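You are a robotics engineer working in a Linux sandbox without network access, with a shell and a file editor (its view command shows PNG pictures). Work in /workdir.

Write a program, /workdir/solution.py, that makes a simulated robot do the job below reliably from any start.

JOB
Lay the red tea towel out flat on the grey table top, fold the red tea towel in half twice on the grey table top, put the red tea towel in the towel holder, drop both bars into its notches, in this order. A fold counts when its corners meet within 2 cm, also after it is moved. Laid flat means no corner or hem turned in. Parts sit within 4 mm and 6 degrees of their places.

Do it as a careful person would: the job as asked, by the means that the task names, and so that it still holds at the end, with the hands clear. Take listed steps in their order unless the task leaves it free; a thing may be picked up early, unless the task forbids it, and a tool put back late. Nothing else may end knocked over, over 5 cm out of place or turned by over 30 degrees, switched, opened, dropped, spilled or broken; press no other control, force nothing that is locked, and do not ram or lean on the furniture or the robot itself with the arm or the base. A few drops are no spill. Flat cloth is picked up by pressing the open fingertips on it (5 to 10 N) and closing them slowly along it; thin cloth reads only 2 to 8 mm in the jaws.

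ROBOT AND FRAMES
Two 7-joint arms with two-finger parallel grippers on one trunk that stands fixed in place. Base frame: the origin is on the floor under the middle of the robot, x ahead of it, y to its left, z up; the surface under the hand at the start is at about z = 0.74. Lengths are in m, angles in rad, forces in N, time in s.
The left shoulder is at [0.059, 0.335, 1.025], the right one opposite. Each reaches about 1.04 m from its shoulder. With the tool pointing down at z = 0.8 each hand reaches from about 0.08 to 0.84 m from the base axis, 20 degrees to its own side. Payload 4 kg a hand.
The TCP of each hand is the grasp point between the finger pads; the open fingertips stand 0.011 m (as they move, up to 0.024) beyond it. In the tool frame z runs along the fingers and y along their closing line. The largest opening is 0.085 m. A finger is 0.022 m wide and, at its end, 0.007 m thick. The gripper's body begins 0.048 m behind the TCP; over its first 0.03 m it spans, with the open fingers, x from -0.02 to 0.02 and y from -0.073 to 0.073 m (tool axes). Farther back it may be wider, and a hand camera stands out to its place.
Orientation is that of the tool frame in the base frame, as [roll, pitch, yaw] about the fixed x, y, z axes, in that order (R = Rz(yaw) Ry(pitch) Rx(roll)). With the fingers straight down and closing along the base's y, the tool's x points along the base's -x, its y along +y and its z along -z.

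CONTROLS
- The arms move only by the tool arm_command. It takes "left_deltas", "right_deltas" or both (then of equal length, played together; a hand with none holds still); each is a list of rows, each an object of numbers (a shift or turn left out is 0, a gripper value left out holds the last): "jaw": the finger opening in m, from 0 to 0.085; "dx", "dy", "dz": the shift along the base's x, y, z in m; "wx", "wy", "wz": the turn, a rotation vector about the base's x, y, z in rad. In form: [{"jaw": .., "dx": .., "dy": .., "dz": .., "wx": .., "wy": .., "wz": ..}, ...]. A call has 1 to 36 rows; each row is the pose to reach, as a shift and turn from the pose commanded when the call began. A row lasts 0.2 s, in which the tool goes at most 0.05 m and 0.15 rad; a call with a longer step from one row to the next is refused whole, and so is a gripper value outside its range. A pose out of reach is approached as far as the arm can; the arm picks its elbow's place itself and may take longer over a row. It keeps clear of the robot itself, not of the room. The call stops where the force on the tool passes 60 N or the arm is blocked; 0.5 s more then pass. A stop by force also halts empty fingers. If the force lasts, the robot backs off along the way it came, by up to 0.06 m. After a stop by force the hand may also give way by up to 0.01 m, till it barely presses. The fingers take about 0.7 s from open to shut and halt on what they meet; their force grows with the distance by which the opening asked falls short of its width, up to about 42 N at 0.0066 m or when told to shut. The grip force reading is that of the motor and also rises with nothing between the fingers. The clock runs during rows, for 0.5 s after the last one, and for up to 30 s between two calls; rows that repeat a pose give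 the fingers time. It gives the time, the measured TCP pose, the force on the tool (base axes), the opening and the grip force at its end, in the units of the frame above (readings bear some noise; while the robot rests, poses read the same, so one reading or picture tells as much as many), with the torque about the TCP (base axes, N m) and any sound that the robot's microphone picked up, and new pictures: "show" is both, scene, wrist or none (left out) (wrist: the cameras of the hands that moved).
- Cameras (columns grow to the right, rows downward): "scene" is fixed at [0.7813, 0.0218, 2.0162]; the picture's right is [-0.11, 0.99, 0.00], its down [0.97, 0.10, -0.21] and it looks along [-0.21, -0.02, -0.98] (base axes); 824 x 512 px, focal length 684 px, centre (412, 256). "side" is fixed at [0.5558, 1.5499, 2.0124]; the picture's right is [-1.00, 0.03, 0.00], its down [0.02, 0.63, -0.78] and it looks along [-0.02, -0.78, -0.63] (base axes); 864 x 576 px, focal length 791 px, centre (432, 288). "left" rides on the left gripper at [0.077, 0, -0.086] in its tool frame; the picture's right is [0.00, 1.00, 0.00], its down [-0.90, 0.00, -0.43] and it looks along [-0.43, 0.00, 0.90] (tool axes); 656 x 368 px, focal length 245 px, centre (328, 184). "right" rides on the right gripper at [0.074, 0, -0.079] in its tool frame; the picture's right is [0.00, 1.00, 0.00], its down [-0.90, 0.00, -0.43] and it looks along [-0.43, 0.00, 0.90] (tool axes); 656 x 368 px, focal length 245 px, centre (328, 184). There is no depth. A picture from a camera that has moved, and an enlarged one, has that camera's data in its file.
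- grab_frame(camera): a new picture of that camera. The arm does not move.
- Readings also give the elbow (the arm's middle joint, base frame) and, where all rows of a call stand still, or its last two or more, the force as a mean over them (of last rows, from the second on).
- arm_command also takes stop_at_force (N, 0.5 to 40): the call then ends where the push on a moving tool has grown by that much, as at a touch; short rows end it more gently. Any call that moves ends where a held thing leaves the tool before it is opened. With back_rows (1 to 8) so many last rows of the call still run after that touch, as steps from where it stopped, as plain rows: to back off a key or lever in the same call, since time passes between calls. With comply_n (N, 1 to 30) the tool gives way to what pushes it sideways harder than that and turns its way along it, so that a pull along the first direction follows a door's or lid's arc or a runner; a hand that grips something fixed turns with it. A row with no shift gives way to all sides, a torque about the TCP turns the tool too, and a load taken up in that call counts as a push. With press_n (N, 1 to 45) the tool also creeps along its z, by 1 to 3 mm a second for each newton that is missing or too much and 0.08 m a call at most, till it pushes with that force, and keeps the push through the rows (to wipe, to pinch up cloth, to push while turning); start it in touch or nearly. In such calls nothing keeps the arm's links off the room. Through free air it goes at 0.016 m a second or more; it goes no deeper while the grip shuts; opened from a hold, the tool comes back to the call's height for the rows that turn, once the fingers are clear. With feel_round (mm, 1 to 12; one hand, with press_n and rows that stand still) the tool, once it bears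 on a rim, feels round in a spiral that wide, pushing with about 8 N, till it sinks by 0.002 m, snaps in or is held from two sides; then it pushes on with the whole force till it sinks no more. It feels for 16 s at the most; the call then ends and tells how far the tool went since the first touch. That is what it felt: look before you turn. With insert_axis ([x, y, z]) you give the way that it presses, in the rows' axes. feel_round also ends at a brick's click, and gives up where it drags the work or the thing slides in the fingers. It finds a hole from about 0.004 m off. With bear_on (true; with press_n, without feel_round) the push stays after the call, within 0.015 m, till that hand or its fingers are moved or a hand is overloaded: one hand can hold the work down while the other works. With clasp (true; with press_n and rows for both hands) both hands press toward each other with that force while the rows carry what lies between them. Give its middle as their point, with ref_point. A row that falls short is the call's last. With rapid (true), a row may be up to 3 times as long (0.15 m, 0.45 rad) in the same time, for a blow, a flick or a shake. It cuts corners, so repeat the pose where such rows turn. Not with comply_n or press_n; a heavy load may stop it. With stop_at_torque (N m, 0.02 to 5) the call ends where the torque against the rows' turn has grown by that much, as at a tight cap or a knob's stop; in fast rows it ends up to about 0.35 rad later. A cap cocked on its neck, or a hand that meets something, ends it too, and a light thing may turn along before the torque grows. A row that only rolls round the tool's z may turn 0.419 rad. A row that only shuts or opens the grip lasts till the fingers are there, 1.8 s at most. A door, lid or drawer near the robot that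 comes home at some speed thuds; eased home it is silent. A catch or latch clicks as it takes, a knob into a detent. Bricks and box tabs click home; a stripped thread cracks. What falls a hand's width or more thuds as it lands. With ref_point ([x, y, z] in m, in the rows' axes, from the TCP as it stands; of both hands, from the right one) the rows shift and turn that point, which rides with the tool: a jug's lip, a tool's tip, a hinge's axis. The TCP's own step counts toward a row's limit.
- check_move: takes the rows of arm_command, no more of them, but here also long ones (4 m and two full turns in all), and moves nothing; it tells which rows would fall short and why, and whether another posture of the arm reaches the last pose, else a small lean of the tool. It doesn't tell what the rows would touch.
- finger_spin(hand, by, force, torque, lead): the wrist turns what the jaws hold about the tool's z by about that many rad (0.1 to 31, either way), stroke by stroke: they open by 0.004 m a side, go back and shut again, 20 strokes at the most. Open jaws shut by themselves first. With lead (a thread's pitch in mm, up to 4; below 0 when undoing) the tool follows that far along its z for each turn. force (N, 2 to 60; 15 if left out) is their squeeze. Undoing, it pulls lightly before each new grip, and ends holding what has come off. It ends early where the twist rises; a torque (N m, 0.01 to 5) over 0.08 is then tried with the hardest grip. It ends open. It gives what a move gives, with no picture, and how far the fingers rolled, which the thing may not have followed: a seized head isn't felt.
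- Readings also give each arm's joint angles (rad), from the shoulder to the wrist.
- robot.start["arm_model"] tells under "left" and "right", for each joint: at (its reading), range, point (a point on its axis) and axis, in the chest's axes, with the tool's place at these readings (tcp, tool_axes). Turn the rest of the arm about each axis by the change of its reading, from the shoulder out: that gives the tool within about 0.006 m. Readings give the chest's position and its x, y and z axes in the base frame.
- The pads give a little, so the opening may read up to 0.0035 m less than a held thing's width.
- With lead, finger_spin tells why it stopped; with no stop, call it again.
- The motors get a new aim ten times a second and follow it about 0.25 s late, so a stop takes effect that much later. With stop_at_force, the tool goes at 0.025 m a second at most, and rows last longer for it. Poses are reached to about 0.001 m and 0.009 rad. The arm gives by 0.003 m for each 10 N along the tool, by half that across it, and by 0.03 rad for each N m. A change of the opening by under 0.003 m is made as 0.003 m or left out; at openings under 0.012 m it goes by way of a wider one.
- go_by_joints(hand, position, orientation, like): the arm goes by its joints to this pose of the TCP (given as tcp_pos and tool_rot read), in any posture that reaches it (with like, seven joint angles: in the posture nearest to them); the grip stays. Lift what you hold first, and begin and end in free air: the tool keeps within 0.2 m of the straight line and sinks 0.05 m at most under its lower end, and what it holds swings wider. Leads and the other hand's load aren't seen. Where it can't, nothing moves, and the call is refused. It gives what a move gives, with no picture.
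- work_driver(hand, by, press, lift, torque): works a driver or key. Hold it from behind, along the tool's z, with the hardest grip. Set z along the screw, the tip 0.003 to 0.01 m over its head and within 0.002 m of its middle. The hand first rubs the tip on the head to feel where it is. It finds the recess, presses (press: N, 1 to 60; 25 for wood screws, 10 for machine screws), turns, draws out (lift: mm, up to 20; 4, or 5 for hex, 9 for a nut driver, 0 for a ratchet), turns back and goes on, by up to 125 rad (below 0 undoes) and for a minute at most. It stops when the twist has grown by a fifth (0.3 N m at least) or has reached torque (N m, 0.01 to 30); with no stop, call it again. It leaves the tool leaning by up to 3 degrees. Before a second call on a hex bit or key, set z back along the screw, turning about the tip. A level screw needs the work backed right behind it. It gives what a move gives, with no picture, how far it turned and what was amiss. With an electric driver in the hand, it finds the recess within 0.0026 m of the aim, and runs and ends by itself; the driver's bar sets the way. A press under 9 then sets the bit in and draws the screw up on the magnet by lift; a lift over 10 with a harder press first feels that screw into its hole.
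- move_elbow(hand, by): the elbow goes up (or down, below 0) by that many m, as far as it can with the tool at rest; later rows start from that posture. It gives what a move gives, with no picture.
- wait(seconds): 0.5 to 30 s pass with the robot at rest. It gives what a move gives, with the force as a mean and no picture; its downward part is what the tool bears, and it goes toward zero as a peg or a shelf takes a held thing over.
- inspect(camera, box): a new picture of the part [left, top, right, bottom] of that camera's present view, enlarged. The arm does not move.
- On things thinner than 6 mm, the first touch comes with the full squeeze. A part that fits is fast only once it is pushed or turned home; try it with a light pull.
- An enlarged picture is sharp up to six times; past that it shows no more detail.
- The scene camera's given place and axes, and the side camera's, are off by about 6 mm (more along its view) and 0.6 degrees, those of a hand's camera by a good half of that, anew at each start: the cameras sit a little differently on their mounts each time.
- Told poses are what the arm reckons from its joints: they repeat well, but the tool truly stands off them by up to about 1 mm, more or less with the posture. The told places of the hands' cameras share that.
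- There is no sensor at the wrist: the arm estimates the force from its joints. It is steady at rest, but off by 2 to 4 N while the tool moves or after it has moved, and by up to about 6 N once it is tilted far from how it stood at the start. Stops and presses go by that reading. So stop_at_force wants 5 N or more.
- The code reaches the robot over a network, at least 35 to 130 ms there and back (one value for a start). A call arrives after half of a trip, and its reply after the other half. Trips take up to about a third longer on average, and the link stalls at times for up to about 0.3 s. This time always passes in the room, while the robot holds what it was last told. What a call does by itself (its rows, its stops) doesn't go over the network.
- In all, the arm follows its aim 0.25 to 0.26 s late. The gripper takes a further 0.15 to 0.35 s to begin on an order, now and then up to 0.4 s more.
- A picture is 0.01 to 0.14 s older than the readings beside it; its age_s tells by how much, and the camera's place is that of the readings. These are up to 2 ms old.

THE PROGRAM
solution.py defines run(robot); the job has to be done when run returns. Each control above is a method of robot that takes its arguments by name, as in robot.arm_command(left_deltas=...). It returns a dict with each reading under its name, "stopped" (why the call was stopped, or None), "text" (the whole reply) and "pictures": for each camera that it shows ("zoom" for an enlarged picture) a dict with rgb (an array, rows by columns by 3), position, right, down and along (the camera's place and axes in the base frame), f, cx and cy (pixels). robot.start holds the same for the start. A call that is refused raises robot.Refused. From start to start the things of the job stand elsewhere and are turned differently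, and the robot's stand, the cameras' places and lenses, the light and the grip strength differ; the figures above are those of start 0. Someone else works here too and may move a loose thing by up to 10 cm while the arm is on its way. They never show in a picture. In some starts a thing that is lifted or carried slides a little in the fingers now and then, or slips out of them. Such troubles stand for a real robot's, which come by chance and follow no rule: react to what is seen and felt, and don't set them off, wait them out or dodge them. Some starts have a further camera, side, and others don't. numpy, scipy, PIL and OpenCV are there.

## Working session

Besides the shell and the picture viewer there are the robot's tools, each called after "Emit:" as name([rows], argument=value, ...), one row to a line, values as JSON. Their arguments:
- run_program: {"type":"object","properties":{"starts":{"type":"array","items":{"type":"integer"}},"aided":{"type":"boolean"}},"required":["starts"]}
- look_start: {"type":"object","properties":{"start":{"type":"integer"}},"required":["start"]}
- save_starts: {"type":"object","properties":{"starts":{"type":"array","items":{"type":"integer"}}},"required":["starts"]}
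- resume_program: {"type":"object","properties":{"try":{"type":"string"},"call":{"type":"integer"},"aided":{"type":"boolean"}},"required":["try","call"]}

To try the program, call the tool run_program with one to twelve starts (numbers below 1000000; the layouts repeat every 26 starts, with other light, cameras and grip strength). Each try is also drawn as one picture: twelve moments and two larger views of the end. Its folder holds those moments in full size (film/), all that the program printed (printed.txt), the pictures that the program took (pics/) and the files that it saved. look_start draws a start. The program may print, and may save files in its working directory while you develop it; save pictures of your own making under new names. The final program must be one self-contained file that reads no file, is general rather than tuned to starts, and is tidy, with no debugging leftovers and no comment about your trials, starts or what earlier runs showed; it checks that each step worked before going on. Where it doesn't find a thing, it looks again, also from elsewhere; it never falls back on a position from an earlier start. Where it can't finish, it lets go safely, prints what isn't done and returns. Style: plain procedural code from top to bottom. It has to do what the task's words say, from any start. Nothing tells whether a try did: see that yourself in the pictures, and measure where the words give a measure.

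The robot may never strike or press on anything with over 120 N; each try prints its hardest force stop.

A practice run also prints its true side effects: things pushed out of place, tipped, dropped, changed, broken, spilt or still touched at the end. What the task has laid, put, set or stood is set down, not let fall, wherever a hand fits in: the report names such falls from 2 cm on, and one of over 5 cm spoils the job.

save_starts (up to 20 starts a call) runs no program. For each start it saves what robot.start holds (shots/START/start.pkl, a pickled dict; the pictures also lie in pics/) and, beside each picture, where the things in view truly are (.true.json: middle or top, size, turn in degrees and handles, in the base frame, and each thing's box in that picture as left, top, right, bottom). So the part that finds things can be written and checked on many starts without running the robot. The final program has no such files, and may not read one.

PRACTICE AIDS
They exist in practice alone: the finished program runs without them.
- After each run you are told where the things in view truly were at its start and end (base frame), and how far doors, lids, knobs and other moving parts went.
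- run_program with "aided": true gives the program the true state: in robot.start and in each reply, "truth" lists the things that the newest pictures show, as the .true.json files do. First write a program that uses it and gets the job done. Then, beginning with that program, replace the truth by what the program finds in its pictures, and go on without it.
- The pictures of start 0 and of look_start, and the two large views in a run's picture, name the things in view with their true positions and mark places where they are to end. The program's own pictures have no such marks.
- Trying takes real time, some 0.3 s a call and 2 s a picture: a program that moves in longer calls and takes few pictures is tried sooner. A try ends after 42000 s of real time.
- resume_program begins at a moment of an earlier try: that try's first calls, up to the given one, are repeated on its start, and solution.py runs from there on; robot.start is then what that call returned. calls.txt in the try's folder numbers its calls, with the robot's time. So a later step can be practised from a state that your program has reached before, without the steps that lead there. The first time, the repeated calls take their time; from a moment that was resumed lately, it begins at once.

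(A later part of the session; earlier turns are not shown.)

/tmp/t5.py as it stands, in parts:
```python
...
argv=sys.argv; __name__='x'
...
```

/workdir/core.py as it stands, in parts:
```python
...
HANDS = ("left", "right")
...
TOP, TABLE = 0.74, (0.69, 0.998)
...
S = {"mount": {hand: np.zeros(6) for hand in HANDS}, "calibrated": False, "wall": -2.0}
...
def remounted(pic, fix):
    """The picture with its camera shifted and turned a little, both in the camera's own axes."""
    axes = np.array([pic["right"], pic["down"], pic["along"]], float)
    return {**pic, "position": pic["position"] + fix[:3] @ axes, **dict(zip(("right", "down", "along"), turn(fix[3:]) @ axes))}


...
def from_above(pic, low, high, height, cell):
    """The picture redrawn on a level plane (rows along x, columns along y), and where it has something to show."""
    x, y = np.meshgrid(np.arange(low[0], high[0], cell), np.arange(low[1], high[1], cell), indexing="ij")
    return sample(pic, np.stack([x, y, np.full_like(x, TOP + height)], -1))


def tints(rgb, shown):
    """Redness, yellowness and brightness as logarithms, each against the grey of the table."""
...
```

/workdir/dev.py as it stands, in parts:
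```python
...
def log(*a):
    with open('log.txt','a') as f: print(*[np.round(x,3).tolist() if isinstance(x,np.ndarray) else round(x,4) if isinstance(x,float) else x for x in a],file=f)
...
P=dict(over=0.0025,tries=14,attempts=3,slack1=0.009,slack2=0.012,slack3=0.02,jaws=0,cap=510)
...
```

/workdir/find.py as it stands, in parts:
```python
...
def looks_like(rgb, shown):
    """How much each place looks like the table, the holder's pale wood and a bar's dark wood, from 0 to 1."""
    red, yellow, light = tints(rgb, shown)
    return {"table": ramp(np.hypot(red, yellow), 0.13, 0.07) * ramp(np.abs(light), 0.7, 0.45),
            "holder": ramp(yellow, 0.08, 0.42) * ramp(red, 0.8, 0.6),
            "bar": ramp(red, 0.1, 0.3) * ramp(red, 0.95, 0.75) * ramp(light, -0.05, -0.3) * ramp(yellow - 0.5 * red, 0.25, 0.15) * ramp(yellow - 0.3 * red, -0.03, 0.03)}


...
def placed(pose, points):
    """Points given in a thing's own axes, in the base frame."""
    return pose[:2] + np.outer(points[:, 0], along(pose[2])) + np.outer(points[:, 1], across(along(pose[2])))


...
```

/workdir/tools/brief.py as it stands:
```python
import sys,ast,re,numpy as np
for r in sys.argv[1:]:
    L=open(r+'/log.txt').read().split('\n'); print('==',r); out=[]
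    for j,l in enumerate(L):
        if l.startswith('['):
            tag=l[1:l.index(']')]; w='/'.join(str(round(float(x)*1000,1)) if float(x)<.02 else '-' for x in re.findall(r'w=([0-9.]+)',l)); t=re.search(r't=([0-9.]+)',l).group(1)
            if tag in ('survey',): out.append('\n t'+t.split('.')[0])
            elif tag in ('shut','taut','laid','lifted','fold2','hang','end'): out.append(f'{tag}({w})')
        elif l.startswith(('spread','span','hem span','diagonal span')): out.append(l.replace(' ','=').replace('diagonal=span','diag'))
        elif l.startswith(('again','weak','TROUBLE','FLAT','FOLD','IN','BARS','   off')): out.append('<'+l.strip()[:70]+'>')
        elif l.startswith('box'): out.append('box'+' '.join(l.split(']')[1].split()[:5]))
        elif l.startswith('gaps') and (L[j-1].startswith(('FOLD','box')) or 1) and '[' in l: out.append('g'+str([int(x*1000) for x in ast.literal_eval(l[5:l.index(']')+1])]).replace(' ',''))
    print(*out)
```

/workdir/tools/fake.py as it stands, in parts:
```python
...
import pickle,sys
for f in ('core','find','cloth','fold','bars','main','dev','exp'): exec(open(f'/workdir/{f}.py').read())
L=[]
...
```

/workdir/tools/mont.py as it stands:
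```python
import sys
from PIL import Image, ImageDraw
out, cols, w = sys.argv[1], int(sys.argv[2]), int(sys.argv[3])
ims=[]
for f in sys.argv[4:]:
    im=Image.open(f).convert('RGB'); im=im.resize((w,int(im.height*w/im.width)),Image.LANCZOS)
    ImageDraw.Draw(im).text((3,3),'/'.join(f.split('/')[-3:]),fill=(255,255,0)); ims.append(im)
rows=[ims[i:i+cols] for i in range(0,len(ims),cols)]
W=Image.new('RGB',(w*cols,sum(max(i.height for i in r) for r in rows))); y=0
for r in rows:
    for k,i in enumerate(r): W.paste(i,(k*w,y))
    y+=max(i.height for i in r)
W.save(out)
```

```bash
cd /workdir && python3 tools/brief.py runs/077_start{8,11,13,14,16,18} | sed 's/<off[^>]*>//g' | cut -c1-420
```

```text
== runs/077_start8

 t15 spread=0.2056 shut(-/2.4) hang(-/2.0) shut(2.0/2.0)   diag=0.5849 taut(2.0/2.4) laid(2.0/2.4) shut(2.0/2.0)   hem=span=0.4279 taut(2.0/2.4) laid(2.0/2.4) 
 t104 spread=0.8837 
 t124 spread=0.8799 shut(4.1/2.4) laid(2.4/2.4) 
 t156 spread=1.0239 shut(7.7/7.7) laid(2.0/2.4) 
 t190 spread=1.0055 box91.5 0.4905 0.3516 0.0069 0.0078 g[343,343,496,474,605,584] box91.6 0.4879 0.3511 0.0076 0.0087 <FLAT> shut(2.4/3.2) hang(2.4/2.0) laid(2.4/2.0) <FOLD1> 
 t222 box88.2 0.4965 0.1854 0.0122 0.0093 g[12,29,497,488,494,492] box88.3 0.496 0.1847 0.0121 0.009 
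 t229 spread=0.5392 shut(2.0/4.1)   <weak> 
 t252 spread=0.5374 shut(10.4/3.2) laid(10.0/3.2) 
 t279 spread=0.6383 shut(1.5/-) <weak> shut(2.0/-) hang(2.0/-) shut(2.0/2.0)   diag=0.5749 taut(2.0/1.5) laid(2.0/1.5) shut(2.4/1.5)   hem=span=0.4385 taut(2.7/1.5) laid(2.7/1.5) 
 t376 spread=0.9273 shut(5.3/2.4) laid(2.0/2.4) 
 t407 spread=0.9414 shut(4.4/2.0) laid(2.0/2.0) 
 t432 spread=1.0176 box91.5 0.4933 0.3536 0.0092 0.0057 g[351,343,497,472,605,588] box91.6 0.4908 0.3528 0.0091 0.0062 shut(2.4/4.4) laid(2.4/2.7) 
 t460 spread=1.027 box89.7 0.4945 0.3576 0.0092 0.004 g[342,341,489,479,597,588] box89.9 0.493 0.3585 0.0087 0.0045 shut(7.7/2.4) laid(7.1/2.4) 
 t489 spread=1.0091 box92.9 0.4878 0.3526 0.0095 0.0084 g[346,342,497,479,601,593] box92.9 0.4862 0.3516 0.0096 0.009 <FLAT> shut(2.0/2.7) hang(2.0/2.4) <TROUBLE time cap> end(-/-) g[31,34,341,336,348,327]
== runs/077_start11

 t15 spread=0.2055 shut(-/2.0) hang(-/2.0) shut(6.4/2.0)  <weak> shut(2.4/2.0) diag=0.592 taut(3.2/2.4) laid(2.8/2.4) shut(2.4/2.0)   hem=span=0.4564 taut(2.8/2.4) laid(2.4/2.4) 
 t115 spread=0.8723 
 t138 spread=0.8757 shut(2.4/2.4) laid(2.4/2.4) 
 t170 spread=0.9464 shut(2.0/3.2) laid(2.0/3.2) 
 t203 spread=1.014 box93.0 0.4937 0.3535 0.0094 0.0076 g[346,345,496,479,603,592] box93.0 0.4914 0.353 0.0093 0.0074 <FLAT> shut(2.4/2.0) hang(2.0/2.0) laid(2.0/2.0) <FOLD1> 
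 t229 box88.0 0.5 0.1847 0.0105 0.0062 g[10,32,492,491,487,496] box88.1 0.498 0.1832 0.0101 0.0067 shut(-/5.6) <FOLD2> g[9,169,143,24,26,146] box-90.8 0.2394 0.1821 0.007 0.0133 shut(-/6.4) g[8,168,143,23,26,147] g[9,165,144,23,25,150] <IN> g[9,166,144,23,26,150] box-89.6 0.2428 0.1857 0.0057 0.0051  <again: no loose bar is seen> <again: no loose bar is seen> <again: no loose bar is seen> <again: no loose bar is seen
== runs/077_start13

 t16 spread=0.1926 shut(-/2.1) hang(-/2.1) shut(2.1/2.1)   diag=0.5732 taut(2.1/2.1) laid(2.1/2.1) shut(2.1/2.1)   hem=span=0.426 taut(2.1/2.1) laid(2.1/2.1) 
 t103 spread=0.9285 
 t129 spread=0.9238 shut(3.6/2.4) laid(2.7/2.4) 
 t154 spread=1.0259 shut(2.4/2.4) laid(2.4/2.4) 
 t189 spread=1.0163 box88.9 0.4907 0.3558 0.007 0.008 g[340,342,498,480,600,592] box88.8 0.4888 0.3552 0.0072 0.008 <FLAT> shut(3.3/4.5) hang(2.7/2.1) laid(2.7/2.1) <FOLD1> 
 t217 box89.9 0.4941 0.1802 0.0103 0.0071 g[3,3,497,498,499,496] box89.8 0.492 0.1777 0.0091 0.0076 shut(-/4.8) <FOLD2> g[2,8,9,17,16,10] box-88.7 0.2457 0.1788 0.0059 0.0053 shut(-/4.5) g[2,18,9,22,21,11] g[2,23,8,26,23,9] <IN> g[2,23,8,26,24,9] box-90.8 0.2458 0.1791 0.0072 0.0046  <BARS> end(-/-) g[2,23,8,26,24,9]
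== runs/077_start14

 t11 spread=0.19 shut(1.7/-) hang(1.7/-) shut(1.7/1.7)   diag=0.5774 taut(1.7/1.9) laid(1.7/1.9) shut(1.7/1.7)   hem=span=0.4342 taut(1.7/1.7) laid(1.7/1.7) 
 t96 spread=0.9189 
 t119 spread=0.9081 shut(2.4/2.4) laid(2.4/2.4) 
 t146 spread=1.0304 shut(6.0/2.4)   <weak> 
 t168 spread=1.0188 shut(1.9/2.9) laid(1.9/2.4) 
 t194 spread=1.0367 box89.6 0.4989 0.3573 0.0048 0.0026 g[345,353,489,490,601,601] box89.7 0.495 0.3553 0.0036 0.0042 <FLAT> shut(4.1/2.9) hang(2.4/2.9) laid(2.4/2.9) <FOLD1> 
 t224 box90.0 0.4999 0.1799 0.0065 0.0065 g[13,5,498,490,497,491] box89.9 0.4969 0.1774 0.0058 0.007 shut(-/3.6) <FOLD2> g[11,3,14,2,13,4] box-89.8 0.2491 0.1776 0.0027 0.0035 shut(-/4.1) g[11,3,14,2,12,4] g[10,2,13,3,11,5] <IN> g[10,2,13,3,11,5] box-90.9 0.2467 0.1774 0.0024 0.0019 <TROUBLE time cap> end(-/-) g[10,2,13,3,11,4]
== runs/077_start16

 t14 spread=0.1725 shut(2.9/-) hang(2.9/-) shut(2.9/1.6) <weak> shut(2.9/3.2)   diag=0.5762 taut(2.3/3.6) laid(2.3/3.2) shut(2.3/2.0)   hem=span=0.4471 taut(2.3/2.0) laid(2.3/2.0) 
 t108 spread=0.8627 
 t130 spread=0.8735 shut(2.3/-) hang(2.3/-) shut(2.3/2.0)   diag=0.5794 taut(2.3/2.0) laid(2.3/2.0) shut(2.0/2.0)   hem=span=0.4288 taut(2.0/2.0) laid(2.0/2.0) 
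 t215 spread=0.8724 shut(2.0/2.9) laid(2.0/2.9) 
 t242 spread=1.0275 shut(2.3/2.9) laid(2.3/2.9) 
 t276 spread=1.0213 box87.8 0.4954 0.3536 0.0097 0.0052 g[341,349,491,479,607,583] box87.8 0.4929 0.3518 0.0096 0.0051 shut(2.3/2.3) laid(2.0/2.3) 
 t304 spread=1.0293 box89.1 0.4969 0.3561 0.0092 0.0031 g[331,355,481,488,598,588] box89.1 0.4949 0.3551 0.0072 0.0043 <FLAT> shut(3.2/2.3) hang(2.3/2.3) laid(2.3/2.3) <FOLD1> 
 t335 box90.1 0.499 0.1796 0.0086 0.0051 g[16,6,494,487,498,483] box90.1 0.4979 0.1776 0.0094 0.0072 shut(-/4.8) <FOLD2> g[17,4,20,5,17,5] box-88.5 0.246 0.1796 0.0042 0.0053 shut(-/4.0) g[16,4,18,6,16,6] g[16,3,19,4,17,3] <IN> g[16,3,19,4,17,3] box-92.3 0.2467 0.1788 0.0038 0.0036   <BARS> end(-/-) g[16,3,19,4,17,3]
== runs/077_start18

 t15 spread=0.2081 shut(1.7/-) hang(1.7/-) shut(1.7/2.0) diag=0.5914 taut(1.7/2.0) laid(1.7/2.0) shut(2.4/1.7)   hem=span=0.425 taut(2.4/2.0) laid(2.4/1.7) 
 t108 spread=0.7932 shut(2.4/2.4) laid(2.4/2.4) 
 t135 spread=1.0322 
 t157 spread=1.0265 shut(2.7/2.0) laid(2.7/2.0) 
 t192 spread=1.0291 box93.6 0.497 0.3558 0.0075 0.0056 g[347,350,478,496,602,596] box93.6 0.4959 0.3538 0.0067 0.007 <FLAT> shut(3.1/0.7) <weak> shut(2.4/2.4) hang(2.4/2.4) laid(2.4/2.4) <FOLD1> 
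 t231 box90.2 0.5009 0.1804 0.005 0.0066 g[4,6,492,495,497,490] box90.1 0.498 0.1786 0.0057 0.0071 shut(-/6.1)  <FOLD2> g[6,6,14,10,10,16] box-88.0 0.2431 0.1805 0.0075 0.0064 shut(-/3.7) g[12,6,14,10,14,14] g[20,6,27,10,25,15] <IN> g[20,6,27,10,25,15] box-88.8 0.2468 0.1813 0.0047 0.0059 <BARS> end(-/-) g[20,6,27,10,25,15]
```

```bash
cd /workdir && cat > tools/curl.py <<'EOF'
import sys,ast,re,numpy as np
for r in sys.argv[1:]:
    L=open(r+'/log.txt').read().split('\n'); P=eval(L[0]); print('==',r,P['curl'],P['tipup'],P['carry'],P['down'])
    ev=[]
    for j,l in enumerate(L):
        if l.startswith('[') and L[j+1].strip().startswith('[['):
            c=np.array(ast.literal_eval(L[j+1][L[j+1].index('[['):L[j+1].index(']]')+2])); ev.append((l[1:l.index(']')],c,l))
        elif l.startswith('hems'): ev.append(('hems',None,l))
    for j,(t,c,l) in enumerate(ev):
        if t=='hems' and len(l)>8 and j+1<len(ev):
            seq=[]; 
            for e in ev[j+1:]:
                seq.append(e)
                if e[0]=='survey': break
            c0=ev[j-1][1]; near=np.argsort(c0[:,0])[:2]; near=near[np.argsort(-c0[near,1])]; far=[i for i in range(4) if i not in near]
            if not any(e[0]=='laid' for e in seq) and len(seq)>4 or any(e[0]=='taut' for e in seq): continue
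            z=lambda c,i=near:'/'.join(str(int(round((c[k,2]-.74)*1000))) for k in i)
            print('  ',z(c0),*(f"{e[0]}:{z(e[1])}"+('('+'/'.join(str(round(float(x)*1000,1)) for x in re.findall(r'w=([0-9.]+)',e[2]))+')' if e[0]=='shut' else '') for e in seq if e[0] in('smooth','curled','shut','survey')),'| other',z(seq[-1][1],far) if seq and seq[-1][1] is not None else '')
EOF
python3 tools/curl.py runs/077_start{0,2,7,8,11,13,14,16,18,1,5}
```

```text
== runs/077_start0 (0.044, 0.27) 0.033 0.02 0
   1/16 shut:5/22(6.3/6.9) survey:9/1 | other 1/1
   1/1 smooth:1/0 curled:1/1 shut:1/2(3.3/2.3) survey:15/13 | other 19/1
== runs/077_start2 (0.044, 0.27) 0.03 0.034 0
   1/1 shut:1/1(3.5/2.5) survey:13/29 | other 7/1
   7/1 smooth:0/1 curled:4/1 shut:2/0(2.5/2.0) survey:12/18 | other 1/1
   1/1 shut:2/1(2.5/6.0) | other 40/7
== runs/077_start7 (0.038, 0.0) 0.03 0.02 0
   1/13 smooth:1/4 curled:1/10 shut:1/19(2.4/2.0) survey:14/1 | other 1/9
   9/1 smooth:9/1 curled:36/1 shut:8/12(2.4/2.4) survey:1/7 | other 8/1
== runs/077_start8 (0.044, 0.27) 0.033 0.034 0
   1/1 smooth:1/1 curled:1/1 shut:1/1(4.1/2.4) survey:17/17 | other 1/7
   1/7 smooth:1/4 curled:1/4 shut:5/15(7.7/7.7) survey:11/1 | other 1/1
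   1/13 smooth:1/1 curled:1/7 shut:1/2(2.0/4.1) survey:1/15 | other 12/5
   15/5 shut:13/13(10.4/3.2) survey:17/2 | other 12/2
   1/1 shut:1/1(5.3/2.4) survey:7/3 | other 3/9
   3/9 shut:15/14(4.4/2.0) survey:9/1 | other 1/1
   1/1 shut:1/1(2.4/4.4) survey:16/16 | other 3/11
   3/11 shut:8/14(7.7/2.4) survey:13/1 | other 1/1
== runs/077_start11 (0.038, 0.0) 0.033 0.02 1.3
   2/1 smooth:0/1 curled:1/1 shut:27/1(2.4/2.4) survey:29/3 | other 1/1
   1/1 smooth:1/0 curled:1/1 shut:11/6(2.0/3.2) survey:5/9 | other 1/1
== runs/077_start13 (0.044, 0.27) 0.03 0.027 0
   6/3 shut:1/1(3.6/2.4) survey:13/14 | other 10/1
   10/1 smooth:5/1 curled:8/1 shut:1/1(2.4/2.4) survey:19/14 | other 3/1
== runs/077_start14 (0.038, 0.0) 0.033 0.02 0
   5/10 shut:7/16(2.4/2.4) survey:4/2 | other 1/2
   2/1 smooth:1/0 curled:1/1 shut:15/1(6.0/2.4) survey:8/2 | other 2/5
   8/2 shut:19/10(1.9/2.9) survey:1/14 | other 10/4
== runs/077_start16 (0.044, 0.27) 0.033 0.027 0
   5/1 shut:19/2(2.0/2.9) survey:1/16 | other 9/1
   1/9 smooth:1/8 curled:1/9 shut:1/13(2.3/2.9) survey:4/8 | other 1/17
   17/1 shut:27/1(2.3/2.3) survey:1/16 | other 10/1
== runs/077_start18 (0.038, 0.0) 0.03 0.034 1.3
   8/1 shut:3/3(2.4/2.4) survey:15/16 | other 5/9
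   9/5 smooth:1/0 curled:7/4 shut:1/8(2.7/2.0) survey:13/13 | other 2/2
== runs/077_start1 (0.038, 0.0) 0.033 0.027 0
   1/1 shut:1/1(2.3/9.7) survey:15/24 | other 10/3
   10/3 smooth:5/2 curled:32/5 shut:6/23(2.3/3.2) survey:10/5 | other 1/1
   1/1 shut:1/1(2.3/8.7) survey:15/23 | other 7/8
   7/8 shut:1/27(2.3/3.2) survey:19/5 | other 1/1
   1/1 shut:1/1(2.3/9.7) survey:15/24 | other 1/7
   1/1 shut:1/1(2.3/7.1) survey:15/18 | other 1/3
   1/3 smooth:1/2 curled:1/5 shut:1/24(2.3/3.2) survey:11/7 | other 1/1
   1/1 shut:1/1(2.3/3.2) survey:15/17 | other 1/3
   1/3 shut:1/23(2.3/3.2) survey:11/8 | other 1/1
   1/1 shut:1/1(2.3/2.8) | other 1/3
== runs/077_start5 (0.044, 0.27) 0.033 0.034 0
   1/16 smooth:1/16 curled:1/16 shut:1/16(2.3/2.1) survey:1/16 | other 5/12
   1/16 smooth:1/16 curled:1/16 shut:1/16(4.8/6.3) survey:1/17 | other 7/11
   1/17 shut:1/17(6.7/3.2) survey:1/17 | other 15/5
   1/17 shut:1/17(2.3/3.2) survey:1/17 | other 10/6
   1/17 shut:1/17(3.6/3.6) survey:1/17 | other 13/11
```

```bash
cd /workdir && for s in 7 11 14; do echo "=== $s"; awk '/^IN/{f=1} f' runs/077_start$s/log.txt | grep -v "^   tight\|elbow\|watch\|^SIDES\|^box\|^gaps\|^       " | sed 's/ F=\[[^]]*\]//g; s/ real=[0-9]*//' | cut -c1-210 | head -34; done
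```

```text
=== 7
IN
[in] t=289.5 l:[0.389, 0.438, 0.99] y180 w=0.0224 r:[0.507, -0.474, 0.953] y180 w=0.0852
holder [0.521, -0.476, 0.0, 0.0] [0.5187, -0.4742, 0.0033, -0.0038] ('holder', 112, 112, 1e-05) [([0.518, -0.474, 0.77], -90.0, 0)]
seated [] taken []
bars at (-0.2, 0.0) [[0.273, -0.496, 1.571, 0.0]]
bars at (0.0, 0.0) [[0.329, -0.404, -1.501, 0.0]]
bar [0.329, -0.408, -1.501, 0.0] [0.3268, -0.404, -1.5005, -0.0029] ('bar', 44, 44, 0.0002) [([0.271, -0.492, 0.751], -179.0, 0), ([0.327, -0.404, 0.751], -176.0, 0)]
plan 1.6411 3.1449 0.0 0.0
holder [0.521, -0.476, 0.0, 0.0] [0.5187, -0.4742, 0.0031, -0.0038] ('holder', 92, 112, 1e-05) [([0.518, -0.474, 0.77], -90.0, 0)]
shift 0.0 high 0.0002
holder [0.521, -0.476, 0.0, 0.0] [0.5189, -0.4745, 0.0031, -0.0038] ('holder', 112, 112, 4e-05) [([0.518, -0.474, 0.77], -90.0, 0)]
seated [] taken [-1]
bars at (-0.2, 0.0) [[0.273, -0.496, 1.571, 0.0]]
bars at (0.0, 0.0) [[0.521, -0.544, 0.0, 0.042]]
bars at None [[0.262, -0.492, 1.571, 0.0], [0.486, -0.544, 0.035, 0.042]]
bars at (-0.1, 0.25) [[0.297, -0.474, 1.571, 0.042], [0.517, -0.55, 0.0, 0.042]]
bars at (0.2, 0.0) [[0.525, -0.54, 0.0, 0.055]]
again: no loose bar is seen
holder [0.521, -0.476, 0.0, 0.0] [0.519, -0.4744, 0.003, -0.0037] ('holder', 112, 112, 3e-05) [([0.518, -0.474, 0.77], -90.0, 0)]
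seated [] taken [-1]
bars at (-0.2, 0.0) [[0.273, -0.496, 1.571, 0.0]]
bars at (0.0, 0.0) [[0.521, -0.544, 0.0, 0.042]]
bars at None [[0.486, -0.544, 0.035, 0.042], [0.262, -0.464, 1.571, 0.0]]
bars at (-0.1, 0.25) [[0.297, -0.474, 1.571, 0.042], [0.517, -0.55, 0.0, 0.042]]
bars at (0.2, 0.0) [[0.525, -0.54, 0.0, 0.055]]
again: no loose bar is seen
holder [0.521, -0.476, 0.0, 0.0] [0.5188, -0.4742, 0.003, -0.0037] ('holder', 112, 112, 1e-05) [([0.518, -0.474, 0.77], -90.0, 0)]
seated [] taken [-1]
bars at (-0.2, 0.0) [[0.273, -0.496, 1.571, 0.0]]
bars at (0.0, 0.0) [[0.521, -0.544, 0.0, 0.042]]
bars at None [[0.486, -0.544, 0.035, 0.042], [0.262, -0.444, 1.571, 0.0]]
bars at (-0.1, 0.25) [[0.301, -0.47, 1.571, 0.055], [0.517, -0.55, 0.0, 0.042]]
bars at (0.2, 0.0) [[0.525, -0.54, 0.0, 0.055]]
again: no loose bar is seen
=== 11
IN
[in] t=305.8 l:[0.39, 0.363, 0.991] y180 w=0.022 r:[0.604, -0.624, 0.953] y180 w=0.0852
holder [0.618, -0.627, 0.0, 0.0] [0.6166, -0.6249, -0.0007, -0.0024] ('holder', 112, 112, 0.0) [([0.618, -0.624, 0.77], -90.0, 0)]
seated [] taken []
bars at (-0.2, 0.0) [[0.375, -0.603, 1.431, 0.0]]
bar [0.375, -0.607, 1.431, 0.0] [0.3752, -0.6023, 1.4324, -0.0015] ('bar', 35, 44, 0.00024) [([0.376, -0.602, 0.751], 172.0, 0), ([0.454, -0.64, 0.751], -178.0, 0)]
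plan 4.574 3.1409 0.0 0.0
holder [0.619, -0.627, 0.0, 0.0] [0.6164, -0.6251, -0.0004, -0.0024] ('holder', 92, 112, 2e-05) [([0.618, -0.624, 0.77], -90.0, 0)]
   off right 0.0057 stopped in row 8 (right hand): the force on the tool changed []
shift 0.0 high 0.0056
holder [0.618, -0.627, 0.0, 0.0] [0.6162, -0.6249, -0.0006, -0.0024] ('holder', 112, 112, 0.0) [([0.618, -0.624, 0.77], -90.0, 0)]
seated [] taken [-1]
bars at (-0.2, 0.0) []
bars at (0.0, 0.0) [[0.61, -0.695, 0.0, 0.042], [0.454, -0.671, -1.536, 0.0]]
bars at None [[0.47, -0.608, -1.536, 0.042], [0.598, -0.7, 0.035, 0.02]]
bars at (-0.1, 0.25) [[0.45, -0.589, -1.536, 0.0]]
bars at (0.2, 0.0) []
again: no loose bar is seen
holder [0.618, -0.627, 0.0, 0.0] [0.6163, -0.6249, -0.0004, -0.0023] ('holder', 112, 112, 2e-05) [([0.618, -0.624, 0.77], -90.0, 0)]
seated [] taken [-1]
bars at (-0.2, 0.0) [[0.454, -0.695, -1.536, 0.0]]
bars at (0.0, 0.0) [[0.61, -0.695, 0.0, 0.042], [0.454, -0.675, -1.501, 0.0]]
bars at None [[0.47, -0.608, -1.536, 0.042], [0.598, -0.7, 0.035, 0.02]]
bars at (-0.1, 0.25) [[0.45, -0.589, -1.536, 0.0]]
bars at (0.2, 0.0) []
again: no loose bar is seen
holder [0.618, -0.627, 0.0, 0.0] [0.6163, -0.625, -0.0007, -0.0024] ('holder', 112, 112, 1e-05) [([0.618, -0.624, 0.77], -90.0, 0)]
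seated [] taken [-1]
bars at (-0.2, 0.0) []
bars at (0.0, 0.0) [[0.61, -0.695, 0.0, 0.042], [0.454, -0.671, -1.501, 0.0]]
bars at None [[0.47, -0.608, -1.536, 0.042], [0.598, -0.696, 0.035, 0.02]]
bars at (-0.1, 0.25) [[0.45, -0.589, -1.536, 0.0]]
bars at (0.2, 0.0) []
again: no loose bar is seen
=== 14
IN
[in] t=292.5 l:[0.433, 0.584, 0.99] y180 w=0.0223 r:[0.656, -0.325, 0.952] y180 w=0.0847
holder [0.67, -0.326, 0.0, 0.0] [0.6675, -0.3244, -0.0035, -0.0035] ('holder', 112, 112, 0.0) [([0.668, -0.324, 0.77], -90.0, 0)]
seated [] taken []
bars at (-0.2, 0.0) [[0.414, -0.366, 1.501, 0.0], [0.502, -0.366, -1.501, 0.0]]
bar [0.502, -0.366, -1.501, 0.0] False ('holder', 112, 112, 0.0) [([0.418, -0.329, 0.751], 176.0, 0), ([0.501, -0.328, 0.751], -176.0, 0)]
bars at (0.0, 0.0) [[0.502, -0.33, -1.536, 0.0]]
bars at None [[0.506, -0.328, -1.501, 0.0], [0.426, -0.288, 1.501, 0.0]]
bar [0.502, -0.368, -1.501, 0.0] False ('holder', 112, 112, 0.0) [([0.418, -0.329, 0.751], 176.0, 0), ([0.501, -0.328, 0.751], -176.0, 0)]
bar [0.502, -0.368, -1.501, 0.0] False ('holder', 112, 112, 0.0) [([0.418, -0.329, 0.751], 176.0, 0), ([0.501, -0.328, 0.751], -176.0, 0)]
bars at (-0.1, 0.25) [[0.514, -0.316, -1.501, 0.042], [0.438, -0.316, 1.501, 0.042]]
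bar [0.502, -0.336, -1.501, 0.0] [0.4998, -0.3287, -1.5109, -0.0024] ('bar', 44, 44, 0.00019) [([0.418, -0.329, 0.751], 176.0, 0), ([0.501, -0.328, 0.751], -176.0, 0)]
plan 1.6307 3.1381 0.0 0.0
holder [0.67, -0.326, 0.0, 0.0] [0.6673, -0.3244, -0.0036, -0.0033] ('holder', 91, 112, 1e-05) [([0.668, -0.324, 0.77], -90.0, 0)]
shift 0.0 high 0.0003
holder [0.669, -0.326, 0.0, 0.0] [0.6677, -0.3247, -0.0034, -0.0033] ('holder', 112, 112, 1e-05) [([0.668, -0.324, 0.77], -90.0, 0)]
seated [] taken [-1]
bars at (-0.2, 0.0) [[0.418, -0.331, 1.501, 0.0]]
bars at (0.0, 0.0) [[0.666, -0.395, 0.0, 0.042]]
bars at None [[0.422, -0.332, 1.501, 0.0], [0.67, -0.392, -0.035, 0.055]]
bars at (-0.1, 0.25) [[0.438, -0.317, 1.501, 0.042], [0.614, -0.405, -0.035, 0.042]]
bar [0.666, -0.397, 0.0, 0.055] [0.6659, -0.3942, -0.0011, 0.0394] ('bar', 43, 44, 0.00015) [([0.418, -0.329, 0.751], 176.0, 0), ([0.666, -0.395, 0.793], -90.0, 0)]
plan 3.1405 3.1382 0.0 0.0
holder [0.67, -0.327, 0.0, 0.0] [0.6673, -0.3245, -0.0041, -0.0031] ('holder', 90, 112, 1e-05) [([0.668, -0.324, 0.77], -90.0, 0)]
shift 0.0 high -0.0004
holder [0.669, -0.327, 0.0, 0.0] [0.6674, -0.3245, -0.004, -0.0034] ('holder', 112, 112, 2e-05) [([0.668, -0.324, 0.77], -90.0, 0)]
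seated [] taken [1]
bars at (-0.2, 0.0) [[0.417, -0.331, 1.501, 0.0]]
bars at (0.0, 0.0) [[0.677, -0.259, 0.0, 0.055]]
bars at None [[0.422, -0.332, 1.501, 0.0], [0.674, -0.252, -0.035, 0.055]]
bars at (-0.1, 0.25) [[0.437, -0.317, 1.501, 0.042], [0.613, -0.257, 0.035, 0.042]]
bar [0.669, -0.257, 0.0, 0.055] [0.6671, -0.2544, -0.0031, 0.0395] ('bar', 33, 44, 3e-05) [([0.418, -0.329, 0.751], 176.0, 0), ([0.668, -0.255, 0.793], -90.0, 0)]
plan 3.1385 3.1376 0.0 0.0
holder [0.669, -0.327, 0.0, 0.0] [0.6673, -0.3247, -0.004, -0.0035] ('holder', 90, 112, 1e-05) [([0.668, -0.324, 0.77], -90.0, 0)]
```

View /workdir/runs/077_start14/film.png

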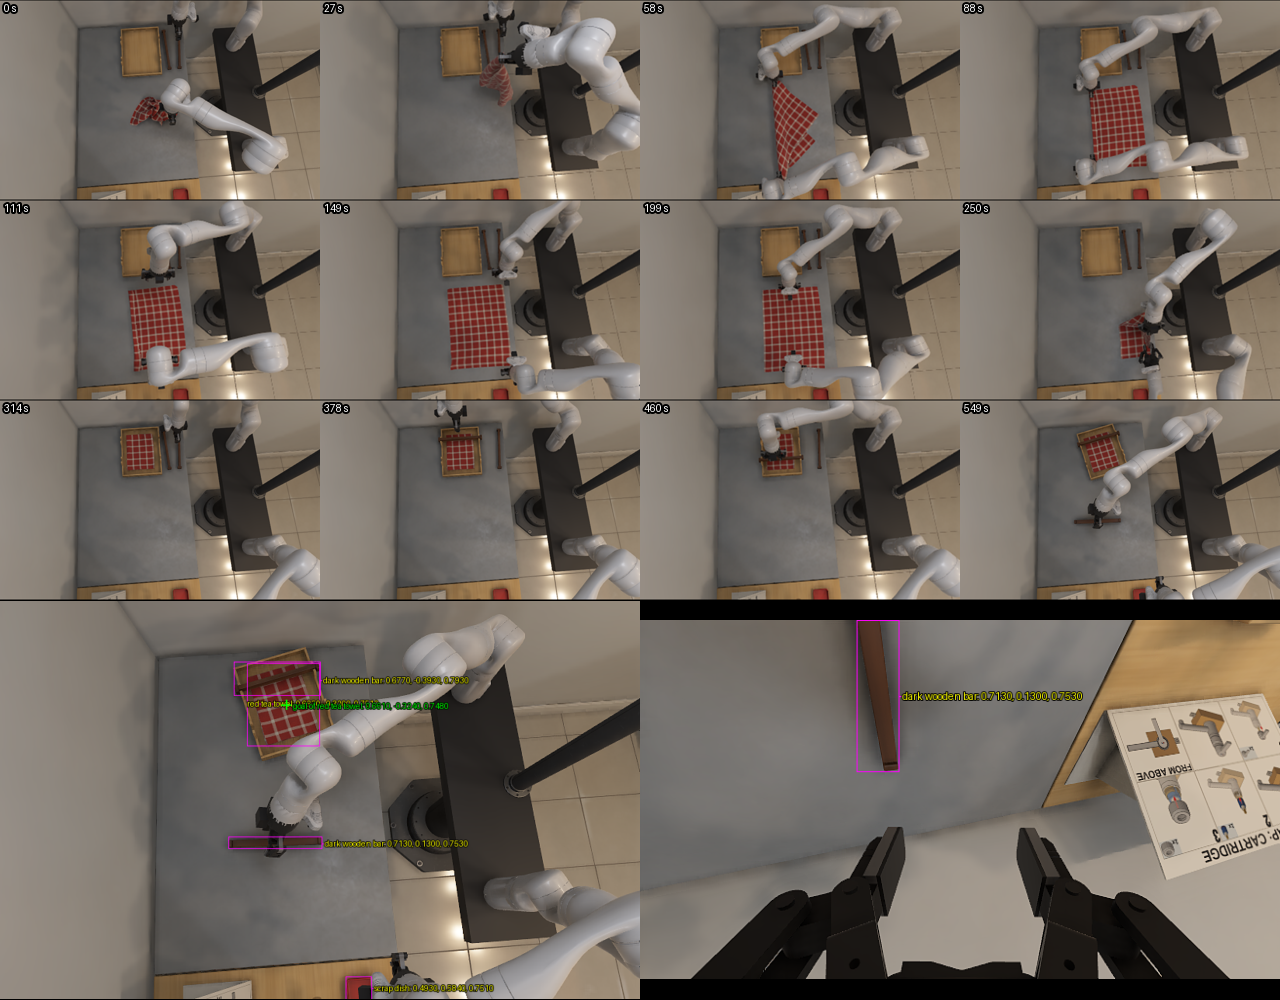

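```bash
cd /workdir && mkdir -p keep077 && for s in 0 1 2 3 5 7 8 11 13 14 16 18; do cp -r runs/077_start$s keep077/ ; done; du -sh keep077; ls runs/077_start7/pics | wc -l; ls runs/077_start7/pics | grep png | tr '\n' ' ' | cut -c1-1500; sed -n 108,125p runs/077_start7/calls.txt | cut -c1-160; python3 -c "
import json,glob
f=sorted(glob.glob('runs/077_start7/pics/*right.json'))[-1]; print(open(f).read()[:600])"
```

```text
972M	keep077
262
000_left.png 000_right.png 000_scene.png 000_side.png 001_left.png 001_right.png 003_right.png 004_left.png 004_right.png 007_left.png 016_left.png 016_right.png 018_right.png 029_left.png 030_right.png 033_right.png 035_right.png 048_left.png 048_right.png 050_left.png 050_right.png 051_left.png 051_right.png 056_left.png 056_right.png 057_left.png 057_right.png 058_left.png 058_right.png 061_left.png 061_right.png 063_left.png 063_right.png 079_left.png 079_right.png 081_left.png 081_right.png 096_left.png 096_right.png 097_left.png 097_right.png 108_left.png 108_right.png 109_left.png 109_right.png 110_left.png 110_right.png 121_left.png 121_right.png 125_right.png 126_zoom.png 127_right.png 131_zoom.png 135_right.png 136_right.png 138_zoom.png 139_right.png 140_right.png 141_right.png 142_right.png 143_zoom.png 149_right.png 150_zoom.png 156_right.png 157_zoom.png 158_right.png 159_right.png 160_right.png 161_scene.png 162_right.png 164_right.png 165_right.png 166_right.png 167_right.png 171_right.png 172_zoom.png 173_right.png 174_right.png 175_right.png 176_scene.png 177_right.png 178_right.png 179_right.png 180_right.png 181_right.png 182_right.png 186_right.png 187_zoom.png 188_right.png 189_right.png 190_right.png 191_scene.png 192_right.png 193_right.png 194_right.png 195_right.png 196_right.png 197_right.png 201_right.png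 202_zoom.png 203_right.png 204_right.png 205_right.png 206_scene.png 207_right.png 208_right.png 209_right.png 210_right.png 211_right.png 212_ri
108 295.7 s arm_command
109 298.7 s arm_command
110 301.7 s arm_command
111 302.4 s inspect
112 305.9 s arm_command
113 307.9 s arm_command
114 309.9 s arm_command
115 313.6 s arm_command
116 315.8 s arm_command
117 315.9 s inspect
118 319.1 s arm_command
119 321.2 s arm_command
120 323.4 s arm_command
121 324.5 s arm_command
122 326.3 s arm_command
123 326.4 s inspect
124 328.4 s arm_command
125 330.9 s arm_command
{"position": [0.7578, -0.4687, 1.141], "right": [-0.0001, -0.9999, 0.0154], "down": [-0.9313, 0.0057, 0.3643], "along": [-0.3644, -0.0143, -0.9312], "f": 245.2, "cx": 328.0, "cy": 184.0, "age_s": 0.046}
```

```bash
cd /workdir && ls runs/077_start14/pics | grep png | tr '\n' ' ' | cut -c700-1500; ls runs/077_start11/pics | grep png | tr '\n' ' ' | cut -c700-1300; python3 tools/mont.py /tmp/m.png 3 600 runs/077_start7/pics/{139,140,141,142}_right.png runs/077_start7/pics/158_right.png runs/077_start7/pics/159_right.png
```

```text
png 121_right.png 124_right.png 126_zoom.png 127_right.png 130_zoom.png 136_right.png 137_right.png 138_zoom.png 139_right.png 140_right.png 142_right.png 143_right.png 144_right.png 145_zoom.png 146_right.png 147_right.png 148_right.png 149_right.png 150_scene.png 151_right.png 152_right.png 153_right.png 154_right.png 155_zoom.png 156_right.png 157_zoom.png 158_right.png 159_right.png 161_right.png 162_right.png 163_right.png 164_right.png 165_zoom.png 171_right.png 172_zoom.png 177_right.png 178_zoom.png 179_right.png 180_right.png 181_right.png 183_right.png 184_scene.png 185_right.png 186_right.png 187_right.png 188_right.png 189_right.png 191_right.png 193_right.png 194_zoom.png 199_right.png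 200_zoom.png 206_right.png 207_zoom.png 208_right.png 209_right.png 210_right.png 211_right.p
g 133_right.png 137_zoom.png 142_right.png 144_right.png 145_zoom.png 146_right.png 147_right.png 148_zoom.png 154_right.png 155_zoom.png 160_right.png 161_zoom.png 162_right.png 163_right.png 165_right.png 166_scene.png 167_right.png 168_right.png 169_right.png 170_right.png 171_right.png 172_right.png 176_right.png 177_zoom.png 178_right.png 179_right.png 180_right.png 181_right.png 182_scene.png 183_right.png 184_right.png 185_right.png 186_right.png 187_right.png 188_right.png 192_right.png 193_zoom.png 194_right.png 195_right.png 196_right.png 197_scene.png 198_right.png 199_right.png 200_
```

View /tmp/m.png

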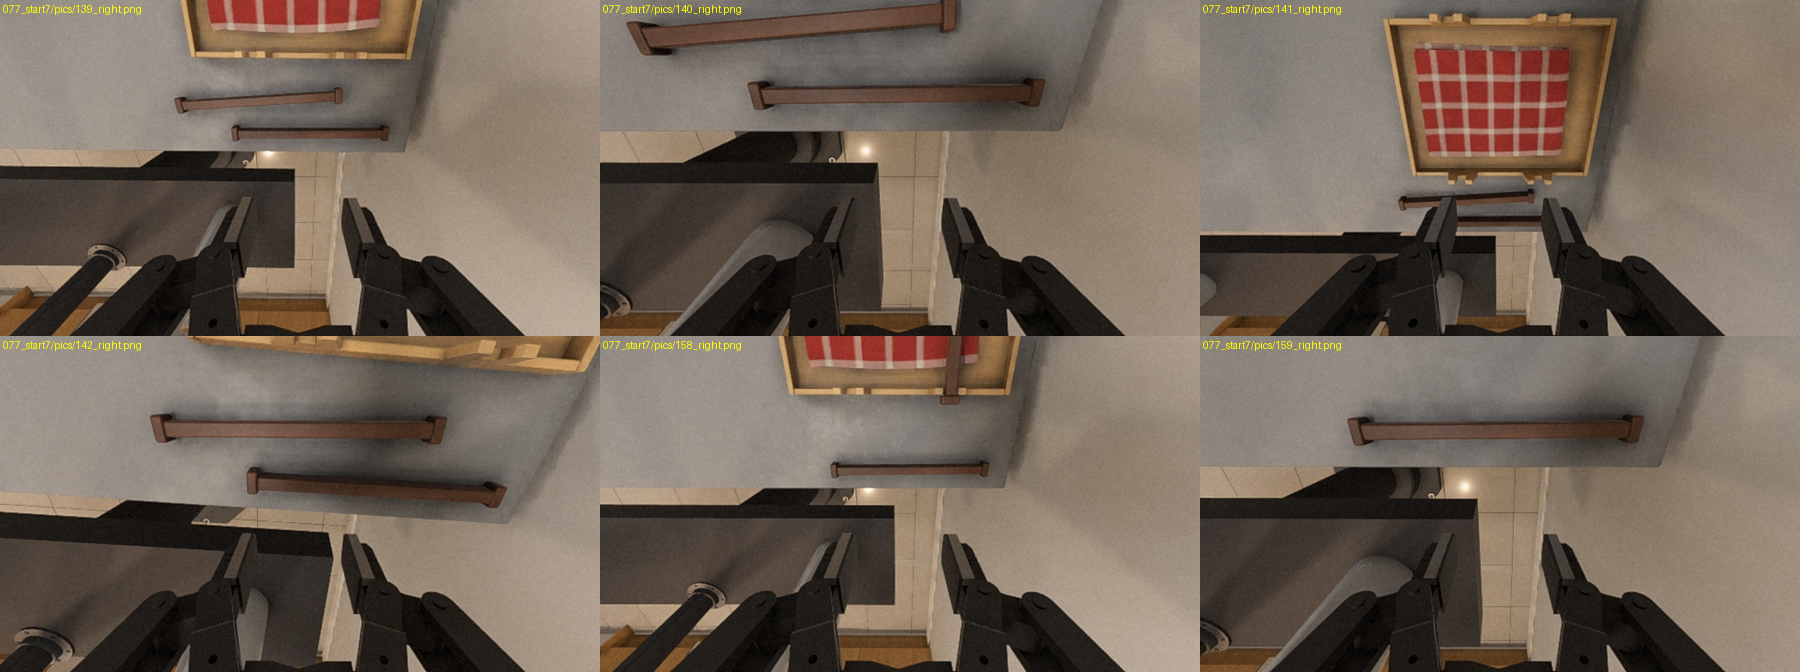

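```bash
cd /workdir && cat > tools/barset.py <<'EOF'
import json,glob,ast,re,pickle,sys
for f in ('core','find','cloth','fold','bars','main','dev'): exec(open(f'/workdir/{f}.py').read())
def log(*a): pass
def load(f):
    d=json.load(open(f[:-4]+'.json')); d={k:np.array(v) if isinstance(v,list) else v for k,v in d.items()}; d['rgb']=cv2.imread(f)[...,::-1].copy()
    if 'right' in f[-10:]: d['jaw']=0.06
    return d
def context(run):
    lines=open(run+'/log.txt').read().split('\n'); z=[l for l in lines if l.startswith('zone')][0]
    S['table']=ast.literal_eval(z[5:z.index('}')+1]); S['holder']=np.array(ast.literal_eval(z[z.index('}')+2:z.index(']')+1])); S['wall']=S['table']['left']-TABLE[1]
    m=[np.array(ast.literal_eval(l[6:l.index(']')+1])) for l in lines if l.startswith('mount')]
    if m: S['mount']=dict(zip(HANDS,m))
    return lines
def pic(f):
    p=load(f); h='right' if 'right' in f[-10:] else 'left' if 'left' in f[-10:] else None
    return {**remounted(p,S['mount'][h]),'jaw':0.06} if h else p
EOF
cat > /tmp/t.py <<'EOF'
exec(open('/workdir/tools/barset.py').read())
for s,fs,bar in ((7,(139,140,159),(0.271,-0.492,-179)),(11,(162,163,167,168),(0.454,-0.64,-178)),(14,(139,140,142,143,179,180),(0.418,-0.329,176))):
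    run=f'runs/077_start{s}'; context(run)
    for n in fs:
        f=f'{run}/pics/{n:03d}_right.png'
        try: p=pic(f)
        except Exception as e: print(f,'none'); continue
        low=np.array(bar[:2])-0.28
        rgb,shown=from_above(p,low,low+0.56,0.018,0.002)
        x,y=np.meshgrid(np.arange(low[0],low[0]+.56,.002),np.arange(low[1],low[1]+.56,.002),indexing='ij'); T=S['table']
        on=(x>T['near'])&(y>S['wall'])
        pts=(placed(np.r_[bar[:2],math.radians(bar[2]+90)],np.outer(np.linspace(-.12,.12,30),[1,0]))-low)/.002
        out=[]
        for sh in (shown,shown&on):
            t=tints(rgb,sh); out.append([round(float(np.median(ndimage.map_coordinates(c,pts.T,order=1))),2) for c in t]+[round(float(np.mean(ndimage.map_coordinates(looks_like(rgb,sh)['bar'],pts.T,order=1))),2)])
        print(s,n,out)
EOF
python3 /tmp/t.py
```

```text
7 139 [[0.23, 0.1, -0.59, 0.52], [0.27, 0.16, -0.46, 0.77]]
7 140 [[0.19, 0.04, -0.51, 0.34], [0.25, 0.12, -0.36, 0.61]]
7 159 [[0.18, 0.05, -0.54, 0.36], [0.23, 0.13, -0.51, 0.65]]
11 162 [[0.21, 0.07, -0.56, 0.43], [0.25, 0.12, -0.58, 0.67]]
11 163 [[0.24, 0.13, -0.82, 0.71], [0.26, 0.15, -0.8, 0.76]]
11 167 [[0.25, 0.11, -0.77, 0.6], [0.28, 0.14, -0.74, 0.73]]
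11 168 [[0.17, 0.06, -0.47, 0.36], [0.2, 0.1, -0.47, 0.57]]
14 139 [[0.25, 0.11, -0.57, 0.64], [0.28, 0.15, -0.52, 0.8]]
14 140 [[0.2, 0.05, -0.52, 0.38], [0.23, 0.1, -0.45, 0.66]]
14 142 [[0.23, 0.12, -0.57, 0.65], [0.26, 0.16, -0.46, 0.75]]
14 143 [[0.24, 0.13, -0.63, 0.72], [0.26, 0.17, -0.52, 0.8]]
14 179 [[0.25, 0.13, -0.59, 0.66], [0.27, 0.16, -0.56, 0.79]]
14 180 [[0.22, 0.08, -0.56, 0.47], [0.25, 0.12, -0.55, 0.69]]
```

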